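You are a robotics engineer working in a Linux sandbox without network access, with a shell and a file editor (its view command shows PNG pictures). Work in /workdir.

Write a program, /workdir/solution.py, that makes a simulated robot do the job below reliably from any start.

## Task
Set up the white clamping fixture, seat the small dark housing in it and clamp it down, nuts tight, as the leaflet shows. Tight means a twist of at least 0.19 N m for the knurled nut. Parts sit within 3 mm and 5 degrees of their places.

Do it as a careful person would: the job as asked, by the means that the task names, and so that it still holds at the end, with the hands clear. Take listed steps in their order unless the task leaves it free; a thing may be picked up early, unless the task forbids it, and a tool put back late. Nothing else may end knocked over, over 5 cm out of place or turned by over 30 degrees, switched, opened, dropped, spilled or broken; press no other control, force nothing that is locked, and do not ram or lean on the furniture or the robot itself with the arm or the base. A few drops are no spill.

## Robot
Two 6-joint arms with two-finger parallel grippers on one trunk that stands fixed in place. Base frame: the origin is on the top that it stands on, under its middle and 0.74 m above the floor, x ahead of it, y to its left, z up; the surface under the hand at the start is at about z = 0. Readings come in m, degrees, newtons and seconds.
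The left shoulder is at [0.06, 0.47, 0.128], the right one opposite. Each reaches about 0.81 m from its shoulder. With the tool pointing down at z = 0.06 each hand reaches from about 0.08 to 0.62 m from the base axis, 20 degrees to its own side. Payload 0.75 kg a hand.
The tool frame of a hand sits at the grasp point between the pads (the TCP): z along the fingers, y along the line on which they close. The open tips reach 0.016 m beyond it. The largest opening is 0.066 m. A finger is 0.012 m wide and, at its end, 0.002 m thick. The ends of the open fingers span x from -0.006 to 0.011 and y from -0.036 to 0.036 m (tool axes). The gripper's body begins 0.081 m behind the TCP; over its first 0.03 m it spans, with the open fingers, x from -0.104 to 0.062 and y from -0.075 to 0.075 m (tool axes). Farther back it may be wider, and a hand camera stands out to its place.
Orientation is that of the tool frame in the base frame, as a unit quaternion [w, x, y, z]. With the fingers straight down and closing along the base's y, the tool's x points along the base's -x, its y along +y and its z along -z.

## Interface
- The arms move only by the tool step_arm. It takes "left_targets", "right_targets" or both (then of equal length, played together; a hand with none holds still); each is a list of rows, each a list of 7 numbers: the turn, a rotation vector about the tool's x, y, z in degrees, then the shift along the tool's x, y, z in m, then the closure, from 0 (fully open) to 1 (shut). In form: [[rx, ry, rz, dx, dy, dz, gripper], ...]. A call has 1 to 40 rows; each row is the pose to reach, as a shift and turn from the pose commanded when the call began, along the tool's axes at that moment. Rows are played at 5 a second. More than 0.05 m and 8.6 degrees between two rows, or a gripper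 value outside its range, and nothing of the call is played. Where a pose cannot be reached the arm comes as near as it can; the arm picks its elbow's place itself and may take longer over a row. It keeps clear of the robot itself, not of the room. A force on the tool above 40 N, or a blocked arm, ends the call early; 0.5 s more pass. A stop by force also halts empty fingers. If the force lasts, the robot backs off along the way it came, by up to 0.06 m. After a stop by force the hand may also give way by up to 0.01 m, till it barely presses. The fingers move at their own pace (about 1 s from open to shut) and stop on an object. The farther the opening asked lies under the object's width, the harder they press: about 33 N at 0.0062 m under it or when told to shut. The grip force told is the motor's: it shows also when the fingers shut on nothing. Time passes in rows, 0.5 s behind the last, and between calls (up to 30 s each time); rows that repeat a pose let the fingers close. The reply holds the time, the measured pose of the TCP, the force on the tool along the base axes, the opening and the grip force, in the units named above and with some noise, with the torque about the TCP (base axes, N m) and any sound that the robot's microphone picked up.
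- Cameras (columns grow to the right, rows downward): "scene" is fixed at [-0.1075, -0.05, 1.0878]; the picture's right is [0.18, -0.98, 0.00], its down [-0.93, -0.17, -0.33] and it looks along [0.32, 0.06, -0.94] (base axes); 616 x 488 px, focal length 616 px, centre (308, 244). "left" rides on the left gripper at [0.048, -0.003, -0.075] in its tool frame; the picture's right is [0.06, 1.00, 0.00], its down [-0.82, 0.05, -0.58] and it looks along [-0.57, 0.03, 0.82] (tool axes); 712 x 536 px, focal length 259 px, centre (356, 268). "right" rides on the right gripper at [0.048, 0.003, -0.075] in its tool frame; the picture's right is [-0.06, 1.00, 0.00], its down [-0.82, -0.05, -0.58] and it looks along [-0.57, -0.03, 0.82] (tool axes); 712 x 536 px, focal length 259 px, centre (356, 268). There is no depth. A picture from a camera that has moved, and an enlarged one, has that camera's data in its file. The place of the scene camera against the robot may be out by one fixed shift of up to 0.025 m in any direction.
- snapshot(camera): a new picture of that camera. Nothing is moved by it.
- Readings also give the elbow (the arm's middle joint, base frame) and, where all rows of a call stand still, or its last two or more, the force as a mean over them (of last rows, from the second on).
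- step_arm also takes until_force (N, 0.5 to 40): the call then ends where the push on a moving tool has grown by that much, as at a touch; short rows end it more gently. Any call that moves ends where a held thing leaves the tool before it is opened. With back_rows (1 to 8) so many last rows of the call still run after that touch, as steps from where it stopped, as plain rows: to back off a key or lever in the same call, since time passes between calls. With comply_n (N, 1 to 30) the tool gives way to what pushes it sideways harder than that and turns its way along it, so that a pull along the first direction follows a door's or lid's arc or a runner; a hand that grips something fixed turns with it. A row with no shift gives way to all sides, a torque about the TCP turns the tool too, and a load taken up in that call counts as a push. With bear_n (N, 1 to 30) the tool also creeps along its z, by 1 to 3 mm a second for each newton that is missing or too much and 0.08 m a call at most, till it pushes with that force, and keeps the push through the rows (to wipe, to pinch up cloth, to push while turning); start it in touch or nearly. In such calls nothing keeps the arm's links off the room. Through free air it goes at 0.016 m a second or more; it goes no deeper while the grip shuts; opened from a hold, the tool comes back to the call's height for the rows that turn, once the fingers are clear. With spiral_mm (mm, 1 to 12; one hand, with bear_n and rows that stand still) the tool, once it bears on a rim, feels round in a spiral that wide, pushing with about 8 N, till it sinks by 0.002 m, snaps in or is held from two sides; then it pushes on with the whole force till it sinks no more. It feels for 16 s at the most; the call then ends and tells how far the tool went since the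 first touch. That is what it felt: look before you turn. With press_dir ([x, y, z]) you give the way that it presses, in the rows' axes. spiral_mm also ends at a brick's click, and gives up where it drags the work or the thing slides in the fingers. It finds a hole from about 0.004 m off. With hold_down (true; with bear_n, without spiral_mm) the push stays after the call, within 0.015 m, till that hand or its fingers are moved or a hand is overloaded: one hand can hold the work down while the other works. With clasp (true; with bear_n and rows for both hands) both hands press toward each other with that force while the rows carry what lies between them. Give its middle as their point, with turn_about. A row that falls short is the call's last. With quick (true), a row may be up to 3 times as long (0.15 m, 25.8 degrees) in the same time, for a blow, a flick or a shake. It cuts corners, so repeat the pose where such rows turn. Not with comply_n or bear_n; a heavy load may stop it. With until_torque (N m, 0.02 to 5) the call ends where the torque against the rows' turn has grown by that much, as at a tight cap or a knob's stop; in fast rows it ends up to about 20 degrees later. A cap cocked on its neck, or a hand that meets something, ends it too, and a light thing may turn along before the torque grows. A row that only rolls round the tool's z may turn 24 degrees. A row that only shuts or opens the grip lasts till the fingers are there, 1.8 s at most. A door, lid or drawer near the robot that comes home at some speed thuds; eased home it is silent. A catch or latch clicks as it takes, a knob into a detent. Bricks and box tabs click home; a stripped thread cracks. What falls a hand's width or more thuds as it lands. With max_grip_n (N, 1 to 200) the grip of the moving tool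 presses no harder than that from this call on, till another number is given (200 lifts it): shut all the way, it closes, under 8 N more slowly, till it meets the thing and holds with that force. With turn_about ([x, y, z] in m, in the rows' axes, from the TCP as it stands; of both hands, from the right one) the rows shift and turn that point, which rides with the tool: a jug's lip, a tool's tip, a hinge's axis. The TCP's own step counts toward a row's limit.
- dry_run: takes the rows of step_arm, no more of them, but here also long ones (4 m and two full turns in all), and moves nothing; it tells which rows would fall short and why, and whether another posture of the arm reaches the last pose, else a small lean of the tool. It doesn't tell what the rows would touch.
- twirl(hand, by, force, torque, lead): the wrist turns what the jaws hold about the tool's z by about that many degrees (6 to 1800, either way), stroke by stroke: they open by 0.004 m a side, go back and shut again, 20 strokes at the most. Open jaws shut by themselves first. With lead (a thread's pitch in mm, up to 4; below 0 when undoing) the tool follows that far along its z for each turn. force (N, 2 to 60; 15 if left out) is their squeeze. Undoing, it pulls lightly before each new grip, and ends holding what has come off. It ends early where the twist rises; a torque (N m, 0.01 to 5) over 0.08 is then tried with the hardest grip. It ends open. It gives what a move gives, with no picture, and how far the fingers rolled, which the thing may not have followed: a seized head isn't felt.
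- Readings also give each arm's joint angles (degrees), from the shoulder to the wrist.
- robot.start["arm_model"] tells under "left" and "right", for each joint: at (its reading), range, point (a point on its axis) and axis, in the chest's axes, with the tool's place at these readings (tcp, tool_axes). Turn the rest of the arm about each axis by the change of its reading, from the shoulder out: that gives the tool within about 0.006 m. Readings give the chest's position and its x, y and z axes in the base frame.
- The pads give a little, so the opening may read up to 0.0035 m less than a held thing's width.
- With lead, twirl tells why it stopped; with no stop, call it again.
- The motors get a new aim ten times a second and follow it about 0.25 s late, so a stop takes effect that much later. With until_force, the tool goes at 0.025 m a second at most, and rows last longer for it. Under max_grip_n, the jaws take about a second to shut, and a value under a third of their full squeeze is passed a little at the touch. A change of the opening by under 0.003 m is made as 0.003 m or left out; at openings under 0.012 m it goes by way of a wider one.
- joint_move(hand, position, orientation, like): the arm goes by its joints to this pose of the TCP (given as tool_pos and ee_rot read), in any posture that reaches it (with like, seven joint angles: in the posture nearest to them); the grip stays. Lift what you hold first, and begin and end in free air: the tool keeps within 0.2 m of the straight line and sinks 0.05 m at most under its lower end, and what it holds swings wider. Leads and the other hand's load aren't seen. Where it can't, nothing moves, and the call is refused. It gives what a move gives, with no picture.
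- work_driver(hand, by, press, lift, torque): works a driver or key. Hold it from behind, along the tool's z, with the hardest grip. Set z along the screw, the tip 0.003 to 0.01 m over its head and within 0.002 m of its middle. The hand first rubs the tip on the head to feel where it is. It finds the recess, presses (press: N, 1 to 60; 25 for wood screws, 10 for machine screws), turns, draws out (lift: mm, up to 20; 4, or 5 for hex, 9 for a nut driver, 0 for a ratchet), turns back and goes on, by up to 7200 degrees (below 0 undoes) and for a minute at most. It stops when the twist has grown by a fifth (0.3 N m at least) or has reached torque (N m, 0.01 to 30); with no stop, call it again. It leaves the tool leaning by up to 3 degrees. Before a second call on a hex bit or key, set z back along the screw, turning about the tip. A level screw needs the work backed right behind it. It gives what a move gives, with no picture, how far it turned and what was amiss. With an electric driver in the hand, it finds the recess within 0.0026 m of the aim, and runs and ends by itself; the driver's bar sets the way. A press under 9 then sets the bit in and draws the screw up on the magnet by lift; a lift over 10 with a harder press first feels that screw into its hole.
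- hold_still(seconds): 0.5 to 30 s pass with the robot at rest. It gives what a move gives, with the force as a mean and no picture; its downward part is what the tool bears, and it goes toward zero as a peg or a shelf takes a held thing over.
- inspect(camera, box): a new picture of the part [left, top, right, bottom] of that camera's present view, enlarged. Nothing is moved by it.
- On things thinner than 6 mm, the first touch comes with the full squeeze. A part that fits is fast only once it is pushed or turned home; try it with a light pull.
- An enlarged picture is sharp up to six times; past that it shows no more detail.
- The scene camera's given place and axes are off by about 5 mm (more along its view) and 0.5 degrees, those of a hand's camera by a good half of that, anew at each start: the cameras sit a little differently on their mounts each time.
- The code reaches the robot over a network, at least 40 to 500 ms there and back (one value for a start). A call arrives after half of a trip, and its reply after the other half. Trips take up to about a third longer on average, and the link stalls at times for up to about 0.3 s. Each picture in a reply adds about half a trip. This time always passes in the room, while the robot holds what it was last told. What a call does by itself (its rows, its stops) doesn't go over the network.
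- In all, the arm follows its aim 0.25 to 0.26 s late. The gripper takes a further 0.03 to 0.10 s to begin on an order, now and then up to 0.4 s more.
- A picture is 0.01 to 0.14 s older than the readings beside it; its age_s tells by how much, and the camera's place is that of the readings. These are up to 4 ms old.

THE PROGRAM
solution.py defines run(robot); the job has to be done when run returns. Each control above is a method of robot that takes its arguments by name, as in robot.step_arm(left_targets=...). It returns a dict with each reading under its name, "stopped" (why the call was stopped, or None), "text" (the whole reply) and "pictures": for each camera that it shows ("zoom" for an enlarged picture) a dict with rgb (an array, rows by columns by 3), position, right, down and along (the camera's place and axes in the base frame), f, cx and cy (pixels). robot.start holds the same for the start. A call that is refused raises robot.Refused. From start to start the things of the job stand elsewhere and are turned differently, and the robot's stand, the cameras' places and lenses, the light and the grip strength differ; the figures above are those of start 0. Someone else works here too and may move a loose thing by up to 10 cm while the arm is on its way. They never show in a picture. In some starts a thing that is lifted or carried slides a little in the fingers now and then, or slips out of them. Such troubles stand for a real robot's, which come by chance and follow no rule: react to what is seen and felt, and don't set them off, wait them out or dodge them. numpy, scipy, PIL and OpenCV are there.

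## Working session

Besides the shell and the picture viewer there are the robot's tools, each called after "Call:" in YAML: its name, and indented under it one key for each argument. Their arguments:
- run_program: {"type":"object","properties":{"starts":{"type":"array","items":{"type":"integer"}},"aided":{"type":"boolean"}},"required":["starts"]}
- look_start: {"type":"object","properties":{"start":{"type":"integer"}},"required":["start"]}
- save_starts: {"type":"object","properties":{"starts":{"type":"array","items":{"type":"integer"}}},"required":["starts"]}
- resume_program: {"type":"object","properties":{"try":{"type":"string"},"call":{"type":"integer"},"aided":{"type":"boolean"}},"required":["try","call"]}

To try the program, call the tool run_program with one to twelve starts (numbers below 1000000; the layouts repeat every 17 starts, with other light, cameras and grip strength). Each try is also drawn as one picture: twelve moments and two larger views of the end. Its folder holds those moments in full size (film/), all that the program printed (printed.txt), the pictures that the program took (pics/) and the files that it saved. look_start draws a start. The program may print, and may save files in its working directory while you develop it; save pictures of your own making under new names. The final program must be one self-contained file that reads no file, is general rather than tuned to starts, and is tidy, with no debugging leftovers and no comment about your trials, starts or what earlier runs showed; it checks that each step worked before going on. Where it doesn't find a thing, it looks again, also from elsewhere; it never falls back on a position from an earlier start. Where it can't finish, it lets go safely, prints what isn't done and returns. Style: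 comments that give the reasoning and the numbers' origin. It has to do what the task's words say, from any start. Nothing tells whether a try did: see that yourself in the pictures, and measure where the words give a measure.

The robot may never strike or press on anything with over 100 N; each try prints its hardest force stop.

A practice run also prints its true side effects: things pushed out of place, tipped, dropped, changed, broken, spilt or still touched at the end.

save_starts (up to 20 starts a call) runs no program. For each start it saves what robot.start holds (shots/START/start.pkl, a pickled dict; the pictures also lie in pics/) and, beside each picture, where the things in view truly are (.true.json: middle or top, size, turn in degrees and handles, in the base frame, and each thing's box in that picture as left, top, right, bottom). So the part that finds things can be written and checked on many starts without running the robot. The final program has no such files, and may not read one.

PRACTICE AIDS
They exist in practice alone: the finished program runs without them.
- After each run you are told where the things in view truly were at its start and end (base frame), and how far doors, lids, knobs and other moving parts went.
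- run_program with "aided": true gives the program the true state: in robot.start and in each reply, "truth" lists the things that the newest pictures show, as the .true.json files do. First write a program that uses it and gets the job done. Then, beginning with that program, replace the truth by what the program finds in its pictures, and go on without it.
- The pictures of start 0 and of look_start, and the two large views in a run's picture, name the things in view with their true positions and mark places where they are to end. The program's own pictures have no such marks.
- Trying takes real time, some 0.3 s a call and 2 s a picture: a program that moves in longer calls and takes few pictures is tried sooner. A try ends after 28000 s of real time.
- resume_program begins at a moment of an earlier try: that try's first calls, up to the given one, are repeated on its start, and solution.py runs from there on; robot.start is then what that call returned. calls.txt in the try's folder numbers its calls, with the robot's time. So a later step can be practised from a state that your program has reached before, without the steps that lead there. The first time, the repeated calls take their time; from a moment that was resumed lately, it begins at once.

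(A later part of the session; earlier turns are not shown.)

```bash
cd /workdir; cat src/d_arm.py src/e_room.py
```

```text
# ---------------------------------------------------------------- one arm

class Link:
    """The connection to the robot; keeps the newest readings."""

    def __init__(self, robot):
        self.robot, self.state = robot, robot.start

    def call(self, name, **arguments):
        reply = getattr(self.robot, name)(**arguments)
        if 'left_tool_pos' in reply:
            self.state = reply
        return reply

    def picture(self, camera, box=None):
        if box is None:
            return self.call('snapshot', camera=camera)['pictures'][camera]
        return self.call('inspect', camera=camera, box=[int(round(v)) for v in box])['pictures']['zoom']


def camera_pose(picture):
    left, _, right = np.linalg.svd(np.c_[picture['right'], picture['down'], picture['along']])
    return pose(left @ right, picture['position'])


class Arm:
    """Kinematics, calibration and motion of one arm.

    Joint vectors are in rad, in the order waist, shoulder, elbow, roll, pitch, spin, with the left
    arm's mirrored joints counted like the right one's. Link sizes are those of arm_model.
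    """
    UPPER = np.array([0.05955, 0, 0.3])
    FOREARM = 0.3
    HAND = 0.1997
    OPENING = 0.066
    # Calibration: joint offsets, sag of shoulder and elbow per N m, turn and shift of the camera on its mount.
    SPREAD = np.r_[[2 * DEG] * 6, 0.03 * DEG, 0.15 * DEG, [0.3 * DEG] * 3, [3 * MM] * 3]

    def __init__(self, link, side):
        self.link, self.side = link, side
        self.outward = 1 if side == 'left' else -1
        self.sign = np.array([-1, 1, 1, -1, 1, -1]) if side == 'left' else np.ones(6)
        # A little inside the joints' ranges. The elbow is straight at 11 degrees, the wrist's axes line up at
        # pitch 0, and the robot won't turn a waist more than 77 degrees toward its trunk.
        self.low = np.array([-75.5 if side == 'left' else -120, -95, 20, -100, 15, -168]) * DEG
        self.high = np.array([120 if side == 'left' else 75.5, 68, 166, 100, 122, 168]) * DEG
        start = link.robot.start
        self.shoulder = np.round(np.array(start['arm_model'][side]['point'][1]) + start['chest position'], 3)
        self.aim = self.joints()
        self.aim_known = False
        self.closure = 0.0
        self.mount = inverse(self.chain(self.aim)[0]) @ camera_pose(start['pictures'][side])
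        self.mount[:3, 3] = np.array([47.6, -2.9 * self.outward, -75.4]) * MM
        self.lens = start['pictures'][side]
        self.calibration = np.zeros(len(self.SPREAD))
        self.tips_seen = None  # the point between the fingertips, in the camera's frame
        self.bias = np.zeros(6)
        self.part = None

    # -- kinematics

    def chain(self, q):
        """Tool pose, a point on each joint's axis, and the axes."""
        waist = rot(Z, q[..., 0])
        upper = waist @ rot(Y, q[..., 1])
        fore = upper @ rot(Y, q[..., 2])
        rolled = fore @ rot(Z, q[..., 3])
        tool = rolled @ rot(Y, q[..., 4]) @ rot(Z, q[..., 5])
        elbow = self.shoulder + upper @ self.UPPER
        wrist = elbow + self.FOREARM * fore[..., 2]
        return (pose(tool, wrist + self.HAND * tool[..., 2]), [self.shoulder, self.shoulder, elbow, wrist, wrist, wrist],
                [Z, waist[..., 1], waist[..., 1], fore[..., 2], rolled[..., 1], tool[..., 2]])

    def jacobian(self, q, point=(0, 0, 0)):
        """Turn of the tool and shift of a point on it, for each joint."""
        T, points, joint_axes = self.chain(q)
        return np.hstack([joint_axes, np.cross(joint_axes, apply(T, point) - points)]).T

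    @staticmethod
    def weight(q):
        """The links' moments about shoulder and elbow, in N m."""
        at_elbow = 3.5 * np.sin(q[..., 1] + q[..., 2])
        return at_elbow + 6.2 * np.sin(q[..., 1] + 11.2 * DEG), at_elbow

    def bend(self, q, calibration):
        """What the true joints differ from the readings: fixed offsets, and sag under the links' weight."""
        sag = np.zeros_like(q)
        sag[..., 1:3] = np.stack(self.weight(q), -1) * calibration[6:8]
        return calibration[:6] + sag

    def tool(self, q=None, calibration=None):
        """The true pose of the tool at the given readings, or now."""
        q = self.joints() if q is None else q
        return self.chain(q + self.bend(q, self.calibration if calibration is None else calibration))[0]

    def camera_on_tool(self, calibration=None):
        return nudged(self.mount, (self.calibration if calibration is None else calibration)[8:])

    def solve(self, T):
        """The readings at which the tool truly has this pose (elbow up). See ease for whether it can."""
        wrist = place(T) - self.HAND * T[..., :3, 2] - self.shoulder
        upper, crank = length(self.UPPER), np.arctan2(self.UPPER[0], self.UPPER[2])
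        fold = np.arccos(np.clip((length(wrist) ** 2 - upper ** 2 - self.FOREARM ** 2) / (2 * upper * self.FOREARM), -1, 1))
        waist = np.arctan2(wrist[..., 1], wrist[..., 0])
        shoulder = (np.arctan2(length(wrist[..., :2]), wrist[..., 2]) - crank
                    - np.arctan2(self.FOREARM * np.sin(fold), upper + self.FOREARM * np.cos(fold)))
        rest = (rot(Z, waist) @ rot(Y, shoulder + fold + crank)).swapaxes(-1, -2) @ axes(T)
        q = np.stack([waist, shoulder, fold + crank, np.arctan2(rest[..., 1, 2], rest[..., 0, 2]),
                      tilt(rest), np.arctan2(rest[..., 2, 1], -rest[..., 2, 0])], -1)
        return q - self.bend(q, self.calibration)

    def ease(self, q):
        """1 or more where all joints are comfortably far from their ends, below zero where the pose is out of reach."""
        return np.minimum((q - self.low) / [5, 8, 22, 12, 12, 15], (self.high - q) / [5, 6, 12, 12, 8, 15]).min(-1) / DEG

    def within(self, q):
        return np.clip(q, self.low - 0.5 * DEG, self.high + 0.5 * DEG)

    def stretch(self, T):
        """Readings for a stack of poses. To get to a place that is too far, the tool leans outward as much as it has to."""
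        q = self.solve(T)
        far = q[:, 2] < self.low[2]
        if far.any():
            across = unit(np.cross(place(T[far]) - self.shoulder, Z))
            lean = np.zeros(far.sum())
            for step in 20 * DEG / 2 ** np.arange(10):
                q[far] = self.solve(pose(rot(across, lean) @ axes(T[far]), place(T[far])))
                lean = np.clip(lean + np.where(q[far, 2] < self.low[2], step, -step), 0, None)
        return self.within(q)

    def straight(self, T, start=None):
        """Joint readings along the straight line to a pose, as near as the joints' ranges allow."""
        start = self.tool() if start is None else start
        move = difference(T, start)
        count = 1 + int(max(length(move[3:]) / 0.01, length(move[:3]) / (3 * DEG)))
        return self.stretch(nudged(start, np.outer(np.arange(1, count + 1) / count, move)))

    @staticmethod
    def swing(start, end):
        """Joint readings along the straight line in joint space."""
        return np.linspace(start, end, 2 + int((np.abs(end - start) * [3, 3, 2, 1, 1, 0.5]).max() / (4 * DEG)))[1:]

    # -- readings

    def read(self, name):
        return self.link.state[f'{self.side}_{name}']

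    def joints(self):
        """The joint readings (0.1 degree steps), refined by the finer reading of the tool's place."""
        q = np.array(self.read('joint angles'))[[0, 1, 3, 4, 5, 6]] * self.sign * DEG
        told = pose(from_quaternion(self.read('ee_rot')), self.read('tool_pos'))
        weight = 1 / np.r_[[0.04 * DEG] * 3, [0.1 * MM] * 3]
        A = np.vstack([self.jacobian(q) * weight[:, None], np.eye(6) / (0.03 * DEG)])
        return q + np.linalg.lstsq(A, np.r_[difference(told, self.chain(q)[0]) * weight, np.zeros(6)], rcond=None)[0]

    @property
    def gap(self):
        return self.read('finger_gap')

    # -- motion

    def play(self, aims, gap=None, **options):
        """Plays joint aims, one a row, with the fingers asked to this gap, or one for each. Returns why it stopped, or None."""
        closures = np.full(len(aims), self.closure if gap is None else np.clip(1 - np.array(gap) / self.OPENING, 0, 1))
        aims = np.vstack([self.aim, aims])
        moves = difference(self.chain(aims[1:])[0], self.chain(aims[:-1])[0])
        # A row may go 0.05 m and 8.6 degrees, or 24 degrees if the wrist alone spins.
        pieces = np.where(np.diff(aims[:, :5], axis=0).any(1), np.maximum(length(moves[:, :3]) / (8 * DEG), length(moves[:, 3:]) / 0.046),
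                          np.abs(np.diff(aims[:, 5])) / (23.5 * DEG)).astype(int) + 1
        aims = np.vstack([np.linspace(a, b, n + 1)[1:] for a, b, n in zip(aims, aims[1:], pieces)])
        closures = np.repeat(closures, pieces)
        for first in range(0, len(aims), 40):
            chunk = slice(first, first + 40)
            steps = inverse(self.chain(self.aim)[0]) @ self.chain(aims[chunk])[0]
            rows = np.c_[rotvec(axes(steps)) / DEG, place(steps), closures[chunk]].round(6)
            reply = self.link.call('step_arm', **{f'{self.side}_targets': rows.tolist()}, **options)
            self.aim, self.closure = aims[chunk][-1], closures[chunk][-1]
            short = [str(text) for key, text in reply.items() if key.startswith(f'{self.side} hand')]
            if reply['stopped'] or short:
                self.lose_aim()
                return reply['stopped'] or short[0]
        return None

    def spun(self, angle):
        """The present aim with the wrist's spin at this angle."""
        return np.r_[self.aim[:5], angle]

    def lose_aim(self):
        """Rows count from the commanded pose. After a stop that pose is only known to be near the readings."""
        self.aim, self.aim_known, self.bias = self.joints(), False, np.zeros(6)

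    def renew_aim(self):
        """In free air, joint_move gives the arm a commanded pose that is known exactly."""
        if not self.aim_known:
            T = self.chain(self.aim)[0]
            self.link.call('joint_move', hand=self.side, position=place(T).tolist(), orientation=to_quaternion(axes(T)))
            self.aim_known, self.bias = True, np.zeros(6)

    def droop(self, q):
        """The part of the links' weight that the motors leave to their springs, as an angle to aim higher by."""
        at_shoulder, at_elbow = self.weight(q)
        droop = np.zeros_like(q)
        droop[..., 1], droop[..., 2] = 0.55 - 0.17 * at_shoulder - 0.16 * at_elbow, 1.19 - 0.49 * at_elbow
        return droop * DEG

    def band(self, q):
        """How far friction leaves each joint behind its aim. At waist and shoulder it grows with the arm's reach."""
        reach = length(self.chain(q)[1][3][..., :2] - self.shoulder[:2])
        return (np.array([0.16, 0.1, 0.45, 0.15, 0.13, 0.25]) + np.multiply.outer(reach, [0.3, 1.05, 0, 0, 0, 0])) * DEG

    def pace(self, path, step, turn):
        """Resamples a joint path into rows of at most this length and turn, slowing toward both ends."""
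        poses = self.chain(path)[0]
        moves = difference(poses[1:], poses[:-1])
        run = np.r_[0, np.cumsum(np.maximum(length(moves[:, 3:]) / step, length(moves[:, :3]) / turn) + 1e-9)]
        speeds = np.ones(1)
        while speeds.sum() < run[-1]:
            k = np.arange(len(speeds) + 1)
            speeds = np.minimum(1, np.minimum(0.5 * (k + 1), 0.15 * 2.0 ** np.minimum(k[::-1], 5)))
        at = np.cumsum(speeds) / speeds.sum() * run[-1]
        return np.array([np.interp(at, run, joint) for joint in path.T]).T

    def follow(self, path, step=0.035, turn=6.5 * DEG, gap=None, free=True):
        """Moves through these joint readings, each aim leading by the joint's lag. Returns why it stopped, or None.

        free: nothing is touched on the way, so what is left over at the end can be learnt from.
        """
        start = anchor = self.joints()
        rows = self.pace(np.vstack([start, path]), step, turn)
        way, travel, lead, aims = np.zeros(6), np.zeros(6), self.aim - start, []
        for q, band, droop in zip(rows, self.band(rows), self.droop(rows)):
            moving = np.abs(q - anchor) > 0.04 * DEG
            travel = np.where(moving, np.where(np.sign(q - anchor) == way, travel, 0) + np.abs(q - anchor), travel)
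            way = np.where(moving, np.sign(q - anchor), way)
            anchor = np.where(moving, q, anchor)
            lead = np.where(way != 0, self.bias + droop + way * band, lead)
            aims.append(np.clip(q + lead, self.low - 1.3 * DEG, self.high + 1.3 * DEG))
        # An aim that stays ahead makes its joint creep on, so most of that lead is taken back on arrival.
        stopped = self.play(aims + [aims[-1], aims[-1] - 0.7 * way * band], gap)
        if free and not stopped:
            missed = np.clip(rows[-1] - self.joints(), -DEG, DEG)
            note('lag', side=self.side, lead=self.aim - self.joints(), held=self.part and self.part.kind.name, q=rows[-1], missed=missed, way=way, travel=travel, bias=self.bias, band=band, known=self.aim_known, step=step)  # DEV
            self.bias = self.bias + 0.6 * missed * (travel > 0.5 * DEG)
        return stopped

    def line(self, T, step=0.02, **options):
        return self.follow(self.straight(T), step, **options)

    def trim(self, T, point, tolerance):
        """Brings a point of the tool over where it is at pose T. The wrist alone does it: its friction costs least."""
        for _ in range(3):
            q = self.joints()
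            error = np.r_[difference(T, self.tool(q))[2], (apply(T, point) - apply(self.tool(q), point))[:2]]
            note('trim', error=error)  # DEV
            if length(error[1:]) < tolerance and abs(error[0]) < tolerance / 0.04:
                break
            scale = np.array([0.04, 1, 1])  # a turn counts as much as it moves the end of a strap
            A = np.vstack([self.jacobian(q, point)[2:5, 3:] * scale[:, None], 0.008 * np.eye(3)])
            change = np.linalg.lstsq(A, np.r_[error * scale, 0, 0, 0], rcond=None)[0]
            if self.follow([self.within(q + np.r_[0, 0, 0, np.clip(change, -2 * DEG, 2 * DEG)])], free=False):
                break

    def grip(self, gap):
        return self.play([self.aim], gap)


# ---------------------------------------------------------------- room to move

def hand_points(gap):
    """Points on the hand's lower surfaces (tool frame), close enough that no stud slips between them."""
    def face(xs, ys, z, spacing=7):
        return box(*[np.linspace(a, b, 2 + int((b - a) / spacing)) for a, b in (xs, ys)], [z])

    body = [face((-20, 33), (-76, 76), -73), face((-20, 33), (-76, 76), -102, 30),  # the fingers' rail
            face((33, 63), (-8, 8), -75), face((63, 63), (-8, 8), -96),  # the hand camera
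            face((-110, -27), (-24, 24), -103), face((-110, -110), (-24, 24), -143, 16),  # the box on the other side
            ring(36, -140, n=8), ring(40, -200, n=8)]  # the wrist
    finger = [face((-1.5 - 0.24 * up, 8.5 + 0.24 * up), (0, 1.5 + 0.29 * up), 16 - up, 9) for up in (0, 5, 12, 22, 35, 50)]
    finger = np.vstack(finger + [face((-20, 28.5), (3, 28), -46, 9)]) + (0, gap / MM / 2, 0)
    return np.vstack(body + [finger, finger * (1, -1, 1)]) * MM


class Relief:
    """A map of how high things stand on the bench; tells how much room an arm has."""
    CELL = 2 * MM
    CORNER = np.array([-0.2, -0.8])
    SIZE = (500, 800)
    MARGINS = np.array([0, 2, 4, 6, 10, 16]) * MM

    def __init__(self, things):
        top = np.zeros(self.SIZE, np.float32)
        for shape, T in things:
            for (corners, _), faces in zip(shape.solids, shape.faces):
                corners, planes = apply(T, corners), faces @ inverse(T)
                cells = self.cells(corners)
                first, last = cells.min(0), cells.max(0) + 1
                inside = np.zeros(last - first, np.uint8)
                cv2.fillConvexPoly(inside, cv2.convexHull((cells - first)[:, ::-1].astype(np.int32)), 1)
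                under = np.argwhere(inside) + first
                roofs = planes[planes[:, 2] > 0.1]
                heights = (-((self.CORNER + under * self.CELL) @ roofs[:, :2].T + roofs[:, 3]) / roofs[:, 2]).min(1)
                np.maximum.at(top, tuple(under.T), np.minimum(heights, corners[:, 2].max()))
        self.maps = [cv2.dilate(top, cv2.getStructuringElement(cv2.MORPH_ELLIPSE, (1 + 2 * round(margin / self.CELL),) * 2))
                     for margin in self.MARGINS]

    @classmethod
    def cells(cls, points):
        return np.clip(np.rint((points[..., :2] - cls.CORNER) / cls.CELL).astype(int), 0, np.array(cls.SIZE) - 1)

    def height(self, point):
        return float(self.maps[0][tuple(self.cells(point))])

    def room(self, arm, q, gap, load=None):
        """For each posture, how far the arm and its load stay from everything (16 mm at most); -1 mm if they touch.

        The fingertips need room only to their sides: they are meant to come down to what a part lies on.
        """
        T, (shoulder, _, elbow, wrist, *_), _ = arm.chain(q + arm.bend(q, arm.calibration))
        own = hand_points(gap)
        upright = np.clip((0.01 - own[:, 2]) / 0.03, 0, 1)
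        # Upper arm and forearm are some 60 mm thick; their undersides are what could touch.
        share = np.linspace(0, 1, 16)[:, None]
        links = np.concatenate([(shoulder + share * (elbow - shoulder)[:, None])[:, 8:],
                                elbow[:, None] + share * (wrist - elbow)[:, None]], 1)
        across = 0.022 * unit(np.cross(Z, wrist - shoulder))[:, None]
        points = [apply(T, own)] + [links + k * across - 0.035 * Z for k in (-1, 0, 1)]
        points = np.concatenate(points + ([apply(T, load)] if load is not None else []), 1)
        upright = np.r_[upright, np.ones(points.shape[1] - len(own))]
        rows, columns = np.moveaxis(self.cells(points), -1, 0)
        cells, heights = rows * self.SIZE[1] + columns, points[..., 2] + (1 - upright) * 1.5 * MM
        room, clear = np.full(len(q), -MM), np.arange(len(q))
        for margin, top in zip(self.MARGINS, self.maps):
            clear = clear[(heights[clear] - margin * upright >= top.take(cells[clear])).all(1)]
            room[clear] = margin
        return room

    def route(self, arm, end):
        """A joint path to these readings: straight up, across and straight down, no higher than it has to be."""
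        start = arm.joints()
        A, B = arm.tool(start), arm.tool(end)
        load = None if arm.part is None else apply(arm.part.held, arm.part.kind.shape.skin)
        gap = max(arm.gap, (1 - arm.closure) * arm.OPENING)
        wanted = self.room(arm, np.array([start, end]), gap, load)
        best, lowest = None, min(A[2, 3], B[2, 3])
        if apart(A, B) > 0.1:
            lowest = max(lowest, 0.085)  # over any small part that the pictures have missed
        for pull, rise in itertools.product((1, 0.8, 0.6), np.arange(0, 0.36, 0.03)):
            level = lowest + rise
            up, down = (np.vstack([q, arm.straight(raised(T, level - T[2, 3]), T)]) if level > T[2, 3] else q[None]
                        for q, T in ((start, A), (end, B)))
            middle = arm.tool((up[-1] + down[-1]) / 2)
            middle = arm.within(arm.solve(shifted(middle, (pull - 1) * (place(middle) - arm.shoulder) * (1, 1, 0))))
            across = np.vstack([arm.swing(up[-1], middle), arm.swing(middle, down[-1])])
            path = np.vstack([up, across, down[::-1]])
            # Near its two ends the path can't have more room than the ends themselves have.
            tips = place(arm.tool(path))
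            need = np.minimum(self.MARGINS[-1], np.minimum(*[room + 0.25 * np.maximum(length((tips - place(T))[:, :2]) - 0.01, 0)
                                                           for room, T in zip(wanted, (A, B))]))
            lack = (need - self.room(arm, path, gap, load)).max()
            if best is None or lack < best[0]:
                best = lack, path, self.room(arm, path, gap, load).min()
            if lack <= 3 * MM:
                break
        if best[2] < min(wanted.min(), 2 * MM):
            raise Trouble('no free way for the arm')
        return best[1]
```

```bash
cd /workdir; cat src/f_see.py src/g_bench.py
```

```text
# ---------------------------------------------------------------- finding things in a picture

class TopView:
    """A picture redrawn as seen from straight above, true to scale for whatever lies at the given level."""
    BENCH = np.array([(-0.06, -0.62), (0.66, 0.62)])

    def __init__(self, view, level, cell):
        frame = view.on_level(box((0, view.size[0]), (0, view.size[1]), [0])[:, :2], level)[:, :2]
        self.corner, far = np.clip([frame.min(0), frame.max(0)], *self.BENCH)
        self.level, self.cell = level, cell
        shape = np.maximum(2, (far - self.corner) // cell).astype(int)
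        pixels, depth = view.project(self.point(np.indices(shape).reshape(2, -1).T))
        self.pixels = pixels.reshape(*shape, 2).astype(np.float32)
        grain = (depth / view.f).reshape(shape)  # the size of one of the picture's pixels, cell by cell
        self.seen = view.shows(pixels).reshape(shape) & (grain > 0.02 / view.f) & (grain < 1.6 * cell)
        self.blur = 0.4 * cell / np.median(grain[self.seen]) if self.seen.any() else 0

    def point(self, cells):
        return at_level(self.corner + np.atleast_2d(cells) * self.cell, self.level)

    def redraw(self, image):
        if self.blur > 0.6:
            image = cv2.GaussianBlur(image, (0, 0), self.blur)
        return cv2.remap(image, self.pixels, None, cv2.INTER_LINEAR, borderMode=cv2.BORDER_REPLICATE)

    def stencil(self, reach):
        """The x and y of a square of cells round a middle one."""
        n = int(reach / self.cell) + 1
        return (np.indices((2 * n + 1,) * 2) - n) * self.cell

    def match(self, image, *terms):
        """For each cell, a sum of weighted means of the image round it; what isn't seen counts as zero."""
        kernel = sum(factor * weights / np.abs(weights).sum() for factor, weights in terms)
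        return cv2.filter2D((image * self.seen).astype(np.float32), -1, kernel.astype(np.float32), borderType=cv2.BORDER_CONSTANT)

    def oblongs(self, image, half_x, half_y, border, yaws):
        """How much an oblong stands out from its border, cell by cell, and at which yaw it does most."""
        x, y = self.stencil(np.hypot(half_x, half_y) + border)
        scores = []
        for yaw in yaws:
            out = np.maximum(np.abs(x * np.cos(yaw) + y * np.sin(yaw)) - half_x, np.abs(y * np.cos(yaw) - x * np.sin(yaw)) - half_y)
            scores.append(self.match(image, (1, out < 0), (-0.7, (out > 0) & (out < border))))
        return np.max(scores, 0), yaws[np.argmax(scores, 0)]

    def circles(self, image, radii):
        """How well edges run along circles of these radii round each cell, be they bright on dark or dark on bright."""
        dx, dy = (cv2.Sobel(image, cv2.CV_32F, *order) / 8 for order in ((0, 1), (1, 0)))
        xx, yy, xy = (dx * dx).sum(2), (dy * dy).sum(2), (dx * dy).sum(2)
        strength = xx + yy + 4.0 ** 2
        x, y = self.stencil(max(radii) + 2 * self.cell)
        twice = 2 * np.arctan2(y, x)
        bands = [np.exp(-((np.hypot(x, y) - radius) / (0.7 * self.cell)) ** 2) for radius in radii]
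        return 2 / np.pi * np.min([self.match((xx - yy) / strength, (1, band * np.cos(twice)))
                                   + self.match(2 * xy / strength, (1, band * np.sin(twice))) for band in bands], 0)

    def peaks(self, score, least, spacing, count):
        """The cells with the highest scores, no two closer than the spacing."""
        score, found = score.astype(np.float32), []
        while len(found) < count and score.max() >= least:
            found.append(np.unravel_index(score.argmax(), score.shape))
            cv2.circle(score, tuple(map(int, found[-1][::-1])), int(spacing / self.cell), -1, -1)
        return found


def mat_chroma(picture):
    """The colour of the green mat as this camera shows it. A cast trades red for blue and leaves their sum."""
    view = View(picture, pose())
    red, blue = view.chroma()
    green = (red + blue < -0.32) & (np.abs(red - blue) < 0.6) & (view.smooth[..., 1] > 40)
    return (np.median(red[green]), np.median(blue[green])) if green.any() else (-0.2, -0.2)


def find_fixture(view, expected=None):
    """The plate is a white oblong of known size; blocks, studs and holes confirm it and tell which way round it is."""
    top = TopView(view, PLATE_TOP * MM, 5 * MM)
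    grey, mat = view.smooth.mean(2), view.colour('mat') > 0.5
    if not mat.any():
        return Fit(pose())
    white = np.clip(grey / np.median(grey[mat]) - 1, 0, 1)
    score, yaws = top.oblongs(top.redraw(white), 70 * MM, 175 * MM, 20 * MM, np.arange(0, 180, 6) * DEG)
    guesses = [pose(rot(Z, yaws[cell] + turn), top.point(cell)[0]) @ pose(p=np.array([0, 49 + along, -PLATE_TOP]) * MM)
               for cell in top.peaks(score, 0.1, 0.1, 6) for turn in (0, np.pi) for along in (-30, 0, 30)]
    if expected is not None:
        # An arm that is not yet calibrated points up to some 10 degrees off.
        guesses += [shifted(expected, shift) for shift in box((-0.03, 0, 0.03), (-0.03, 0, 0.03), [0])]
        guesses = [T for T in guesses if apart(T, expected) < 0.12 and abs(wrap(heading(T) - heading(expected))) < 20 * DEG]
    fits = [fit_shape(FIXTURE, view, T, [3 * DEG, 3 * DEG, 6 * DEG, 0.03, 0.03, 0.02], (20, 14, 10, 7, 5, 3, 2)) for T in guesses]
    return max(fits, key=lambda fit: fit.support * min(fit.points, 250), default=Fit(pose()))


def find_leaflet(view, fixture):
    """The leaflet stands somewhere behind the fixture."""
    fits = [fit_shape(LEAFLET, view, fixture @ pose(p=shift * MM), [1e-3, 1e-3, 0.1, 0.03, 0.05, 1e-3], (24, 16, 12, 8, 5, 3))
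            for shift in box((125, 165), range(0, 330, 30), [0])]
    return max(fits, key=lambda fit: fit.support * min(fit.points, 100))


def likely_places(view, kind):
    """Where the picture may show the top of such a part if it stood on the mat: point, yaw and how well it matches."""
    colour = kind.shape.colour
    if colour and view.colour(colour).sum() < 20:
        return []
    if kind in STRAPS:
        top = TopView(view, 7 * MM, 2 * MM)
        score, yaws = top.oblongs(top.redraw(view.colour(colour)), 39 * MM, 6.5 * MM, 8 * MM, np.arange(0, 180, 6) * DEG)
        return [(top.point(cell)[0], yaws[cell], score[cell]) for cell in top.peaks(score, 0.45, 0.04, 6)]
    if kind is HOUSING:
        # A bright flange round a dark hollow.
        top = TopView(view, kind.height, 3 * MM)
        radius = np.hypot(*top.stencil(0.05))
        score = top.match(top.redraw(np.log(view.smooth.mean(2) + 20)), (1, (radius > 0.041) & (radius < 0.05)), (-1, radius < 0.037))
        whole = top.match(top.seen, (1, radius < 0.05)) > 0.9
        return [(top.point(cell)[0], 0, 1) for cell in top.peaks(score * whole, 0.5, 0.05, 2)]
    if kind is PAD:
        top = TopView(view, 12 * MM, 2 * MM)
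        radius = np.hypot(*top.stencil(0.03))
        score = top.match(top.redraw(view.colour(colour)), (1, radius < 0.019), (-0.7, (radius > 0.023) & (radius < 0.03)))
        return [(top.point(cell)[0], 0, score[cell]) for cell in top.peaks(score, 0.4, 0.04, 2)]
    # Steel rings: round edges, with none of the bench's colours between them.
    top = TopView(view, kind.height, 1 * MM)
    radii = [length(line[0, :2]) for line, _, _ in kind.shape.rims]
    radius = np.hypot(*top.stencil(max(radii)))
    grey = 1 - np.max([view.colour(name) for name in View.COLOURS], 0)
    score = top.circles(top.redraw(view.smooth), radii) * top.match(top.redraw(grey), (1, (radius > min(radii)) & (radius < max(radii))))
    return [(top.point(cell)[0], 0, score[cell]) for cell in top.peaks(score, 0.3, 0.015, kind.count + 4)]


def fit_part(view, kind, guesses, spread, expected=None):
    """The best of the fits that begin at these poses."""
    sizes = {HOUSING: (8, 5, 3, 2, 1.2, 0.8), NUT: (3, 2, 1.5, 1.2), WASHER: (3, 2, 1.2, 0.8)}.get(kind, (3, 2, 1.2, 0.8, 0.6))
    fits = [fit_shape(kind.shape, view, T, spread, view.pixels_for(sizes, apply(T, kind.height * Z)), expected) for T in guesses]
    return max(fits, key=lambda fit: fit.support)


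def fit_resting(view, kind, point, yaw, ground, closely):
    """Fits a part that is seen at this point and rests on the mat, a rack or the plate."""
    pixel = view.project(point)[0]
    middle = min(kind.height, 7 * MM) if kind in STRAPS else kind.height
    # Down the line of sight, till the part would meet what is under it.
    levels = np.arange(24, -1, -2) * MM
    floors = [ground.height(view.on_level(pixel, level + middle)[0]) for level in levels]
    floor = next((floor for floor, level in zip(floors, levels) if level - MM <= floor < 0.03), 0)
    if kind is HOUSING:
        floor = min(floor, 8 * MM)  # on the plate it stands in the waiting hole
    T = pose(rot(Z, yaw), np.r_[view.on_level(pixel, floor + middle)[0, :2], floor])
    if kind is HOUSING:
        T = fit_part(view, kind, T @ pose(rot(Z, np.arange(0, 360, 20) * DEG)), [0.002, 0.002, 0.2, 0.006, 0.006, 0.004]).T
    slant = 0.01 if closely else 0.002
    fit = fit_part(view, kind, [T], [slant, slant, 0.2, 0.005, 0.005, 0.004 if kind is HOUSING else 0.0015])
    if closely and kind in STRAPS and fit.support < 0.85:
        # A strap may lean on a rack or lie on its side.
        rolled = pose(rot(Z, yaw) @ rot(X, np.array([0, 20, -20, 45, -45, 68, -68, 90, -90]) * DEG))
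        middle = min(kind.height / 2, 6 * MM) * Z
        guesses = [shifted(R, view.on_level(pixel, level - (apply(R, kind.shape.corners - middle)[:, 2]).min())[0] - apply(R, middle))
                   for R in rolled for level in {0, floor / 2, floor, 3 * MM}]
        leaning = fit_part(view, kind, guesses, [0.15, 0.15, 0.15, 0.005, 0.005, 0.004])
        fit = leaning if leaning.support > fit.support + 0.05 else fit
    lowest = apply(fit.T, kind.shape.corners)[:, 2].min()
    if lowest < 0:
        fit.T = shifted(fit.T, (view.eye - place(fit.T)) * lowest / (fit.T[2, 3] - view.eye[2]))
    return fit


def redness(view, T, kind):
    """Of an amber strap's face. Brass shows about 0.58, the yellow of a bar about 0.4."""
    pixels = view.project(apply(T, box(np.linspace(-0.02, 0.02, 21), (-0.003, 0, 0.003), [kind.height])))[0]
    column, row = np.rint(pixels[view.shows(pixels)]).astype(int).T
    amber = view.colour('amber')[row, column] > 0.5
    return np.median(view.chroma()[0][row, column][amber]) if amber.any() else 0.48


def find_parts(view, kind, ground, closely=False, lenience=0):
    """All parts of a kind that the picture shows, the surest first. ground: the relief of what they may lie on."""
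    parts = []
    for point, yaw, match in likely_places(view, kind):
        fit = fit_resting(view, kind, point, yaw, ground, closely)
        score = fit.support
        if kind in STRAPS and not closely:
            score = (match + fit.support) / 2  # from afar the colour tells more than the outline of a leaning strap
        if kind in (PACKING, BAR):
            other = BAR if kind is PACKING else PACKING
            lead = fit.support - fit_resting(view, other, point, yaw, ground, closely).support
            if lead * (2 if closely else 0.5) + 6 * (redness(view, fit.T, kind) - 0.48) * (1 if kind is PACKING else -1) < 0:
                continue
        note('found', kind=kind.name, T=fit.T, support=fit.support, match=match, closely=closely)  # DEV
        if score >= kind.sure - lenience and fit.points >= 16:
            parts.append(Part(kind, fit.T, score * match))
    return sorted(parts, key=lambda part: -part.score)


# ---------------------------------------------------------------- what is known of the work place

class Bench:
    """Keeps the places of the fixture and the parts, takes the pictures and calibrates the arms by them."""

    def __init__(self, link):
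        self.link = link
        self.arms = [Arm(link, side) for side in ('left', 'right')]
        self.mats = {name: mat_chroma(picture) for name, picture in link.robot.start['pictures'].items()}
        self.scene_lens = link.robot.start['pictures']['scene']
        self.scene_pose = camera_pose(self.scene_lens)
        self.fixture = None
        self.leaflet = pose(p=(0.12, 0.12, 0))  # in the fixture's frame
        self.sightings = []  # of the fixture: arm, joint readings, pose in the camera's frame, weight
        self.loose, self.placed = [], []
        self.mistaken = []  # finds that a close look did not bear out

    def things(self, without=()):
        """Shape and pose of all that stands on the bench."""
        fixed = [(STAND, pose())]
        if self.fixture is not None:
            fixed += [(FIXTURE, self.fixture), (STATION, self.fixture), (LEAFLET, self.fixture @ self.leaflet)]
        return fixed + [(part.kind.shape, part.T) for part in self.loose + self.placed if part not in without and part.held is None]

    def to_come(self):
        """The housing in its seat, which will stand in the hands' way more than any other part."""
        return [(HOUSING.shape, self.fixture @ seat.T) for seat in SEATS if seat.kind is HOUSING]

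    def ground(self):
        return Relief([(FIXTURE, self.fixture), (STATION, self.fixture)])

    def spare(self, kind):
        """The loose parts of a kind, no more of them than there are."""
        missing = kind.count - sum(part.kind is kind for part in self.placed)
        return sorted((part for part in self.loose if part.kind is kind), key=lambda part: (part.doubts, -part.score))[:missing]

    def lacking(self, kinds):
        return [kind for kind in kinds
                if sum(part.kind is kind and not part.doubts for part in self.spare(kind) + self.placed) < kind.count]

    # -- pictures

    def look(self, arm, point=None, width=None):
        """A picture from the hand; with a point, enlarged to show this width round it."""
        T = arm.tool() @ arm.camera_on_tool()
        window = None if point is None else View(arm.lens, T).window(point, width)
        view = View(self.link.picture(arm.side, window), T, self.mats[arm.side])
        view.ignore(finger_shape(arm.gap), arm.tool(), view.pixels_for([0.7], place(arm.tool()))[0])
        note('view', side=arm.side, q=arm.joints(), gap=arm.gap, T=T, tool=arm.tool())  # DEV
        return view

    def overview(self, point=None, width=None):
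        window = None if point is None else View(self.scene_lens, self.scene_pose).window(point, width)
        view = View(self.link.picture('scene', window), self.scene_pose, self.mats['scene'])
        note('view', side='scene', T=self.scene_pose)  # DEV
        return view

    def take_stock(self, view, kinds):
        """Adds the loose parts that a picture shows. The big, plain ones come first and then hide their lookalikes."""
        ground = self.ground()
        for shape, T in [(STAND, pose()), (LEAFLET, self.fixture @ self.leaflet)] + [(part.kind.shape, part.T) for part in self.placed]:
            view.ignore(shape, T)
        for kind in (HOUSING, PAD, SADDLE, BAR, PACKING, CUP, NUT, WASHER):
            for part in find_parts(view, kind, ground) if kind in kinds else []:
                if apply(inverse(self.fixture), place(part.T))[1] > NEXT_STATION * MM:
                    self.add(part)
            for part in self.spare(kind):
                if kind is HOUSING:
                    view.ignore(kind.shape, part.T, view.pixels_for([6], place(part.T))[0])

    def add(self, part):
        """Of two finds in one place the surer one stays."""
        part.doubts = sum(other.kind is part.kind and apart(other.T, part.T) < 0.012 for other in self.mistaken)
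        part.score *= 0.5 ** part.doubts
        rivals = [other for other in self.loose if apart(part.T, other.T) < (part.kind.width + other.kind.width) / 2 * 0.8
                  + 0.015 * (part.kind is other.kind and not part.kind.round)]
        if all(part.score > other.score for other in rivals):
            self.loose = [other for other in self.loose if other not in rivals] + [part]

    def fit_fixture(self, view, spread=(0.3 * DEG,) * 3 + (2 * MM,) * 3, reaches=(8, 5, 3, 2, 2)):
        for part in self.placed + self.spare(HOUSING):
            view.ignore(part.kind.shape, part.T)
        return fit_shape(FIXTURE, view, self.fixture, spread, reaches)

    # -- calibration

    def measure_fingers(self, arm):
        """Where the camera really sits, from the two open fingertips in an enlarged picture."""
        tips = np.array([(3.5 * MM, side * arm.gap / 2, 16 * MM) for side in (1, -1)])
        view = self.look(arm, apply(arm.tool(), tips.mean(0)), 0.075)
        view.T = arm.mount
        view.blind[:] = 1
        for pixel, depth in zip(*view.project(tips)):
            cv2.circle(view.blind, tuple(map(int, pixel)), int(16 * MM * view.f / depth), 0, -1)
        fingers = finger_shape(arm.gap)
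        fits = [fit_shape(fingers, view, pose(p=shift * MM), [0.1 * DEG] * 3 + [3 * MM] * 3, (24, 16, 10, 5, 3, 2), pose())
                for shift in box([0], (-3, 0, 3), (-4, 0, 4))]
        fit = max(fits, key=lambda fit: fit.support)
        note('fingers', side=arm.side, T=fit.T, support=fit.support)  # DEV
        if fit.support > 0.7:
            arm.tips_seen = apply(inverse(arm.mount) @ fit.T, TIP)
        return fit.support > 0.7

    def sight(self, arm, view, fit):
        """Adds a sighting of the fixture. Besides the fit's own error, each joint is taken to be off by 0.05 degrees."""
        q = arm.joints()
        play = arm.jacobian(q, apply(inverse(arm.tool(q)), place(fit.T))) * 0.05 * DEG
        covariance = np.linalg.inv(fit.information + np.eye(6)) + play @ play.T
        self.sightings.append((arm, q, inverse(view.T) @ fit.T, np.linalg.cholesky(np.linalg.inv(covariance)).T))

    def calibrate(self):
        """Fits both arms' calibration, and the fixture's place on the bench, to all sightings."""
        def split(x):
            return dict(zip(self.arms, x[3:].reshape(2, -1))), pose(rot(Z, x[2]), (x[0], x[1], 0))

        def errors(x):
            calibrations, fixture = split(x)
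            result = [(x[:3] - first[:3]) / spread[:3], x[3:] / spread[3:]]
            for arm, calibration in calibrations.items():
                camera = arm.camera_on_tool(calibration)
                if arm.tips_seen is not None:
                    result.append((apply(camera, arm.tips_seen) - TIP) / (0.3 * MM))
                own = [sighting[1:] for sighting in self.sightings if sighting[0] is arm]
                if own:
                    q, seen, weight = map(np.array, zip(*own))
                    result.append(weight @ difference(arm.tool(q, calibration) @ camera @ seen, fixture)[..., None])
            return np.concatenate([part.ravel() for part in result])

        first = np.r_[self.fixture[:2, 3], heading(self.fixture), *[arm.calibration for arm in self.arms]]
        spread = np.r_[0.02, 0.02, 2 * DEG, Arm.SPREAD, Arm.SPREAD]
        solution = least_squares(errors, first, x_scale=spread, loss='soft_l1', f_scale=2, max_nfev=12, ftol=1e-4)
        calibrations, fixture = split(solution.x)
        change, self.fixture = fixture @ inverse(self.fixture), fixture
        self.scene_pose = change @ self.scene_pose
        for part in self.loose + self.placed:
            part.T = change @ part.T
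        for arm, calibration in calibrations.items():
            arm.calibration = calibration
        note('cal', x=solution.x, cost=solution.cost, n=len(self.sightings))  # DEV
```

```bash
cd /workdir; cat src/h_plan.py
```

```text
# ---------------------------------------------------------------- choosing hand, grip and posture
# Every choice gets a cost: about 1 for something awkward, infinite for what can't be done.

LEANS = np.array([0, 3, 6, 9, 13, 18, 24, 30, 37, 44, -3, -6, -9, -13, -18, -24, -30, -37, -44]) * DEG
TIP_CORNERS = np.array([(-1.5, 0, 16), (8.5, 0, 16)]) * MM
LOOK_BACK = 0.045  # the hand looks at a part from this far behind its grip
RELAY = 2.5  # the cost of putting a part down on the mat to take it anew


def grips(kind):
    """The ways to hold a part, as poses of the tool in its frame. The tool may lean about the fingers' line."""
    leans = LEANS[np.abs(LEANS) < 20 * DEG] if kind is HOUSING else LEANS
    R = pointing_down(0, leans)
    corners = R @ TIP_CORNERS.T
    lower = TIP_CORNERS[corners[:, 2].argmin(1)]
    # A far leaning finger grips with its lower corner.
    middle = np.array([2.5, 0, 16]) * MM
    touch = (R @ (middle + 0.6 * np.clip(np.abs(leans) / (20 * DEG) - 0.5, 0, 1)[:, None] * (lower - middle))[..., None])[..., 0]
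    poses = pose(R, np.c_[-touch[:, :2], kind.tips - corners[:, 2].min(1)])
    if kind is HOUSING:
        # It is wider than the hand opens, so it is taken by its wall, where the fingers' line passes over its middle.
        # The fingers follow the wall's slope; else the housing would swing by that much as it is lifted.
        sites = [pose(rot(Z, yaw * DEG), np.r_[site, 0] * MM) @ turned(pose(rot(Z, turn)), rot(X, slope * DEG), 0.112 * Z)
                 for site, yaw, slope in (((16.5, 37.7), -25.3, -11.5), ((16.5, -38), 26.5, 7.5)) for turn in (0, np.pi)]
        return np.concatenate([site @ poses for site in sites])
    return poses


def slant(tools):
    """How far the fingers are from pointing straight down."""
    return np.pi - tilt(tools)


def effort(arm, relief, tools, shifts, gap):
    """The cost of each tool pose, and of the same poses shifted: for joints near their ends and for little room."""
    q = arm.solve(np.stack([shifted(tools, shift) for shift in shifts], -3))
    ease = arm.ease(q).min(-1)
    cost = np.where(ease < 0, np.inf, 2 * (1 - np.minimum(ease, 1)) ** 2)
    able = np.isfinite(cost)
    if able.any():
        room = relief.room(arm, q[able].reshape(-1, 6), gap).reshape(-1, len(shifts)).min(1)
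        cost[able] += np.where(room < 0, np.inf, np.interp(room, Relief.MARGINS, (3, 1.5, 0.7, 0.3, 0.1, 0)))
    return cost + 0.1 * np.abs(q[..., 0, 5] - arm.joints()[5])


def picks(arm, relief, part):
    """Tool poses that grip the part, and their costs: a row for each of its grips."""
    kind, T, roll = part.kind, part.T, 0
    if tilt(T) > 14 * DEG:
        # A strap that leans far or lies on its side is taken across its width as seen from above.
        roll = np.arctan2(T[2, 1], T[2, 2])
        corners = apply(T, kind.shape.corners)
        T = pose(rot(Z, heading(T)), np.r_[(corners.min(0) + corners.max(0))[:2] / 2, corners[:, 2].min()])
    ways, extra = [pose()], [0]
    if kind in STRAPS:
        # Rolling the hand sideways helps with its reach, and gets a finger under a leaning strap.
        best = 0 if abs(roll) > 60 * DEG else np.clip(0.6 * roll, -20 * DEG, 20 * DEG)
        choices = list(itertools.product(np.array([0, 7, -7, 14, -14, 21, -21]) * DEG, (0, 2.5 * MM)))
        ways = [raised(turned(pose(), rot(X, angle), kind.tips * Z), lift + (kind.width / 2 + 3 * MM) * abs(np.sin(angle)))
                for angle, lift in choices]
        extra = [((angle - best) / (12 * DEG)) ** 2 + lift / (2 * MM) for angle, lift in choices]
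    ways, extra = (np.array(ways)[:, None] @ kind.turns).reshape(-1, 4, 4), np.repeat(extra, len(kind.turns))
    # In a tight spot the hand may come down off the part's middle: across it, or along a strap.
    offsets = [(0, 0, 0)] + [(along, across, 0) for along in ((0, 0.014, -0.014) if kind in STRAPS else [0])
                             for across in ((0, 3.5 * MM, -3.5 * MM) if kind is not HOUSING else [0])][1:]
    all_tools, costs = [], []
    for offset in offsets:
        tools = T @ ways @ shifted(grips(kind), offset)[:, None]
        cost = effort(arm, relief, tools, (0, -LOOK_BACK * tools[..., :3, 2]), kind.gap)
        all_tools.append(tools)
        costs.append(cost + extra + (slant(tools) / (30 * DEG)) ** 2 + np.count_nonzero(offset))
        if costs[0].min() < 2 or arm.ease(arm.solve(tools)).max() < 0:
            break
    return np.concatenate(all_tools, 1), np.concatenate(costs, 1)


def placings(arm, relief, seat, fixture, held):
    """Tool poses that have the part in its seat, and their costs: a row for each way that it may lie in the hand."""
    kind = seat.kind
    tools = fixture @ seat.T @ kind.turns @ inverse(held)[:, None]
    cost = effort(arm, relief, tools, np.outer(np.linspace(seat.release, seat.hover, 3), Z), min(kind.width + 8 * MM, arm.OPENING))
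    sideways = 0 if kind is HOUSING else np.abs(tools[..., 2, 1]) / np.sin(8 * DEG)
    return tools, cost + (slant(tools) / (18 * DEG)) ** 2 + sideways ** 2


def round_stud(bench, nut, z, arms):
    """Of these arms the best, and its most upright pose with the fingertips at this level round a nut's stud."""
    relief, middle, options = Relief(bench.things(without=[nut])), np.r_[nut.T[:2, 3], z + 0.008], []
    for arm in arms:
        R = pointing_down(np.arctan2(*(middle - arm.shoulder)[1::-1]), np.arange(0, 25) * DEG)
        tools = pose(R, middle - 0.008 * R[..., 2])
        options.append((arm, *cheapest(tools, effort(arm, relief, tools, [0], NUT.gap) + (slant(tools) / (5 * DEG)) ** 2)))
    arm, T, cost = min(options, key=lambda option: option[2])
    if not np.isfinite(cost):
        raise Trouble('no hand gets at a nut from above')
    return arm, T


def cheapest(tools, cost):
    index = np.unravel_index(cost.argmin(), cost.shape)
    return tools[index], cost[index]


def choose(bench, seat):
    """The arm and the part for a seat, what each of its grips costs later on, and which arm seats such a part best."""
    relief, held = Relief(bench.things()), inverse(grips(seat.kind))
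    later = {arm: placings(arm, relief, seat, bench.fixture, held)[1].min(1) for arm in bench.arms}
    seater = min(bench.arms, key=lambda arm: later[arm].min())
    options = []
    for part in bench.spare(seat.kind):
        relief = Relief(bench.things(without=[part]))
        for arm in bench.arms:
            onward = np.minimum(later[arm], later[seater].min() + RELAY)
            options.append(((picks(arm, relief, part)[1].min(1) + onward).min() + part.handicap.get(arm, 0) + 6 * part.doubts, arm, part, onward))
    cost, arm, part, onward = min(options, key=lambda option: option[0], default=(np.inf,) * 4)
    if not np.isfinite(cost):
        raise Trouble(f'no way to bring a {seat.kind.name} to its place')
    return arm, part, onward, seater, later[seater]


def hemmed_in(bench):
    """Of the parts that come after the housing, those that will be much harder to get at once it is seated."""
    housing, found = bench.spare(HOUSING), []
    for part in [part for kind in (BAR, WASHER, NUT) for part in bench.spare(kind) if apart(part.T, bench.fixture) < 0.22]:
        now = Relief(bench.things(without=[part]))
        then = Relief(bench.things(without=[part] + housing) + bench.to_come())
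        cost, arm = min(((picks(arm, now, part)[1].min(), arm) for arm in bench.arms), key=lambda option: option[0])
        if min(picks(arm, then, part)[1].min() for arm in bench.arms) > cost + RELAY:
            found.append((arm, part))
    return found


def resting_place(bench, arm, taker, onward=0):
    """A tool pose that stands the held part on free mat, where the taker can get at it with a grip that suits it later on."""
    part, relief, later = arm.part, Relief(bench.things()), Relief(bench.things() + bench.to_come())
    kind = part.kind
    spots = box(np.arange(0.08, 0.5, 0.01), np.arange(-0.42, 0.43, 0.01), [0])
    from_any, from_tall = (cv2.distanceTransform((later.maps[0] <= level).astype(np.uint8), cv2.DIST_L2, 5)[tuple(later.cells(spots).T)]
                           * later.CELL for level in (0, LOW - 0.01))
    free = np.minimum(from_any - (kind.foot + kind.width / 2) / 2, from_tall - kind.size / 2)
    crowded = np.where(free < 0.006, np.inf, 2 * np.clip(1 - free / 0.04, 0, 1) ** 2 + np.clip(1.5 - from_tall / 0.08, 0, 1) ** 2)
    rough = crowded + length(spots - place(part.T))
    for hand in (arm, taker):
        outward = np.arctan2(*(spots - hand.shoulder)[:, 1::-1].T)
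        rough += np.clip(1.5 - hand.ease(hand.solve(pose(pointing_down(outward), spots + 0.06 * Z))), 0, None)

    # A strap that lies rolled in the hand needn't be set down level: from up to 50 degrees it falls flat.
    rolls = np.array([0, 15, -15, 30, -30, 42, -42, 50, -50] if kind in STRAPS else [0]) * DEG
    yaws = pose(rot(Z, np.arange(0, 360, 15) * DEG))
    tools = yaws @ pose(rot(X, rolls))[:, None] @ inverse(part.held)
    lowest = np.vstack([apply(part.held, kind.shape.corners), *[TIP_CORNERS + k * arm.gap / 2 * Y for k in (1, -1)]])
    tools = raised(tools, -apply(tools, lowest)[..., 2].min(-1))
    extra = (rolls[:, None] / (25 * DEG)) ** 2 + (tools[..., 2, 1] / np.sin(25 * DEG)) ** 2
    takes = yaws[:1 if kind.round else None, None, None] @ kind.turns[:, None] @ grips(kind)
    footprint = kind.shape.skin[kind.shape.skin[:, 2] < LOW] * (1, 1, 0)
    options = []
    while len(options) < 8 and np.isfinite(rough.min()):
        best = rough.argmin()
        spot, cost = spots[best], crowded[best] + length(spots[best] - place(part.T))
        rough[length(spots - spot) < 0.015] = np.inf
        under = later.maps[3][tuple(np.moveaxis(later.cells(apply(yaws, footprint) + spot), -1, 0))]  # with 6 mm to spare
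        there = shifted(tools, spot)
        cost = cost + np.where(under.any(1), np.inf, 0) + extra + effort(arm, relief, there, (0, 0.03 * Z), kind.width + 9 * MM)
        if np.isfinite(cost.min()):
            taking = effort(taker, later, shifted(takes, spot), (0, 0.03 * Z), kind.gap) + (slant(takes) / (30 * DEG)) ** 2
            options.append(cheapest(there, cost + (taking + np.minimum(onward, 2 * RELAY)).min((1, 2))))
            options = [option for option in options if np.isfinite(option[1])]
    if not options:
        raise Trouble(f'no place to put the {kind.name} down')
    return min(options, key=lambda option: option[1])[0]


def viewpoint(bench, point, distance):
    """An arm, and a pose from which its camera has the point just in front of the fingertips."""
    relief = Relief(bench.things())
    tools = shifted(WASHER.turns @ grips(WASHER)[:, None] @ pose(p=-distance * Z), point)
    options = [(arm, *cheapest(tools, effort(arm, relief, tools, [0], 0.066) + (slant(tools) / (20 * DEG)) ** 2)) for arm in bench.arms]
    arm, T, cost = min(options, key=lambda option: option[2])
    return (arm, T) if np.isfinite(cost) else (None, None)
```

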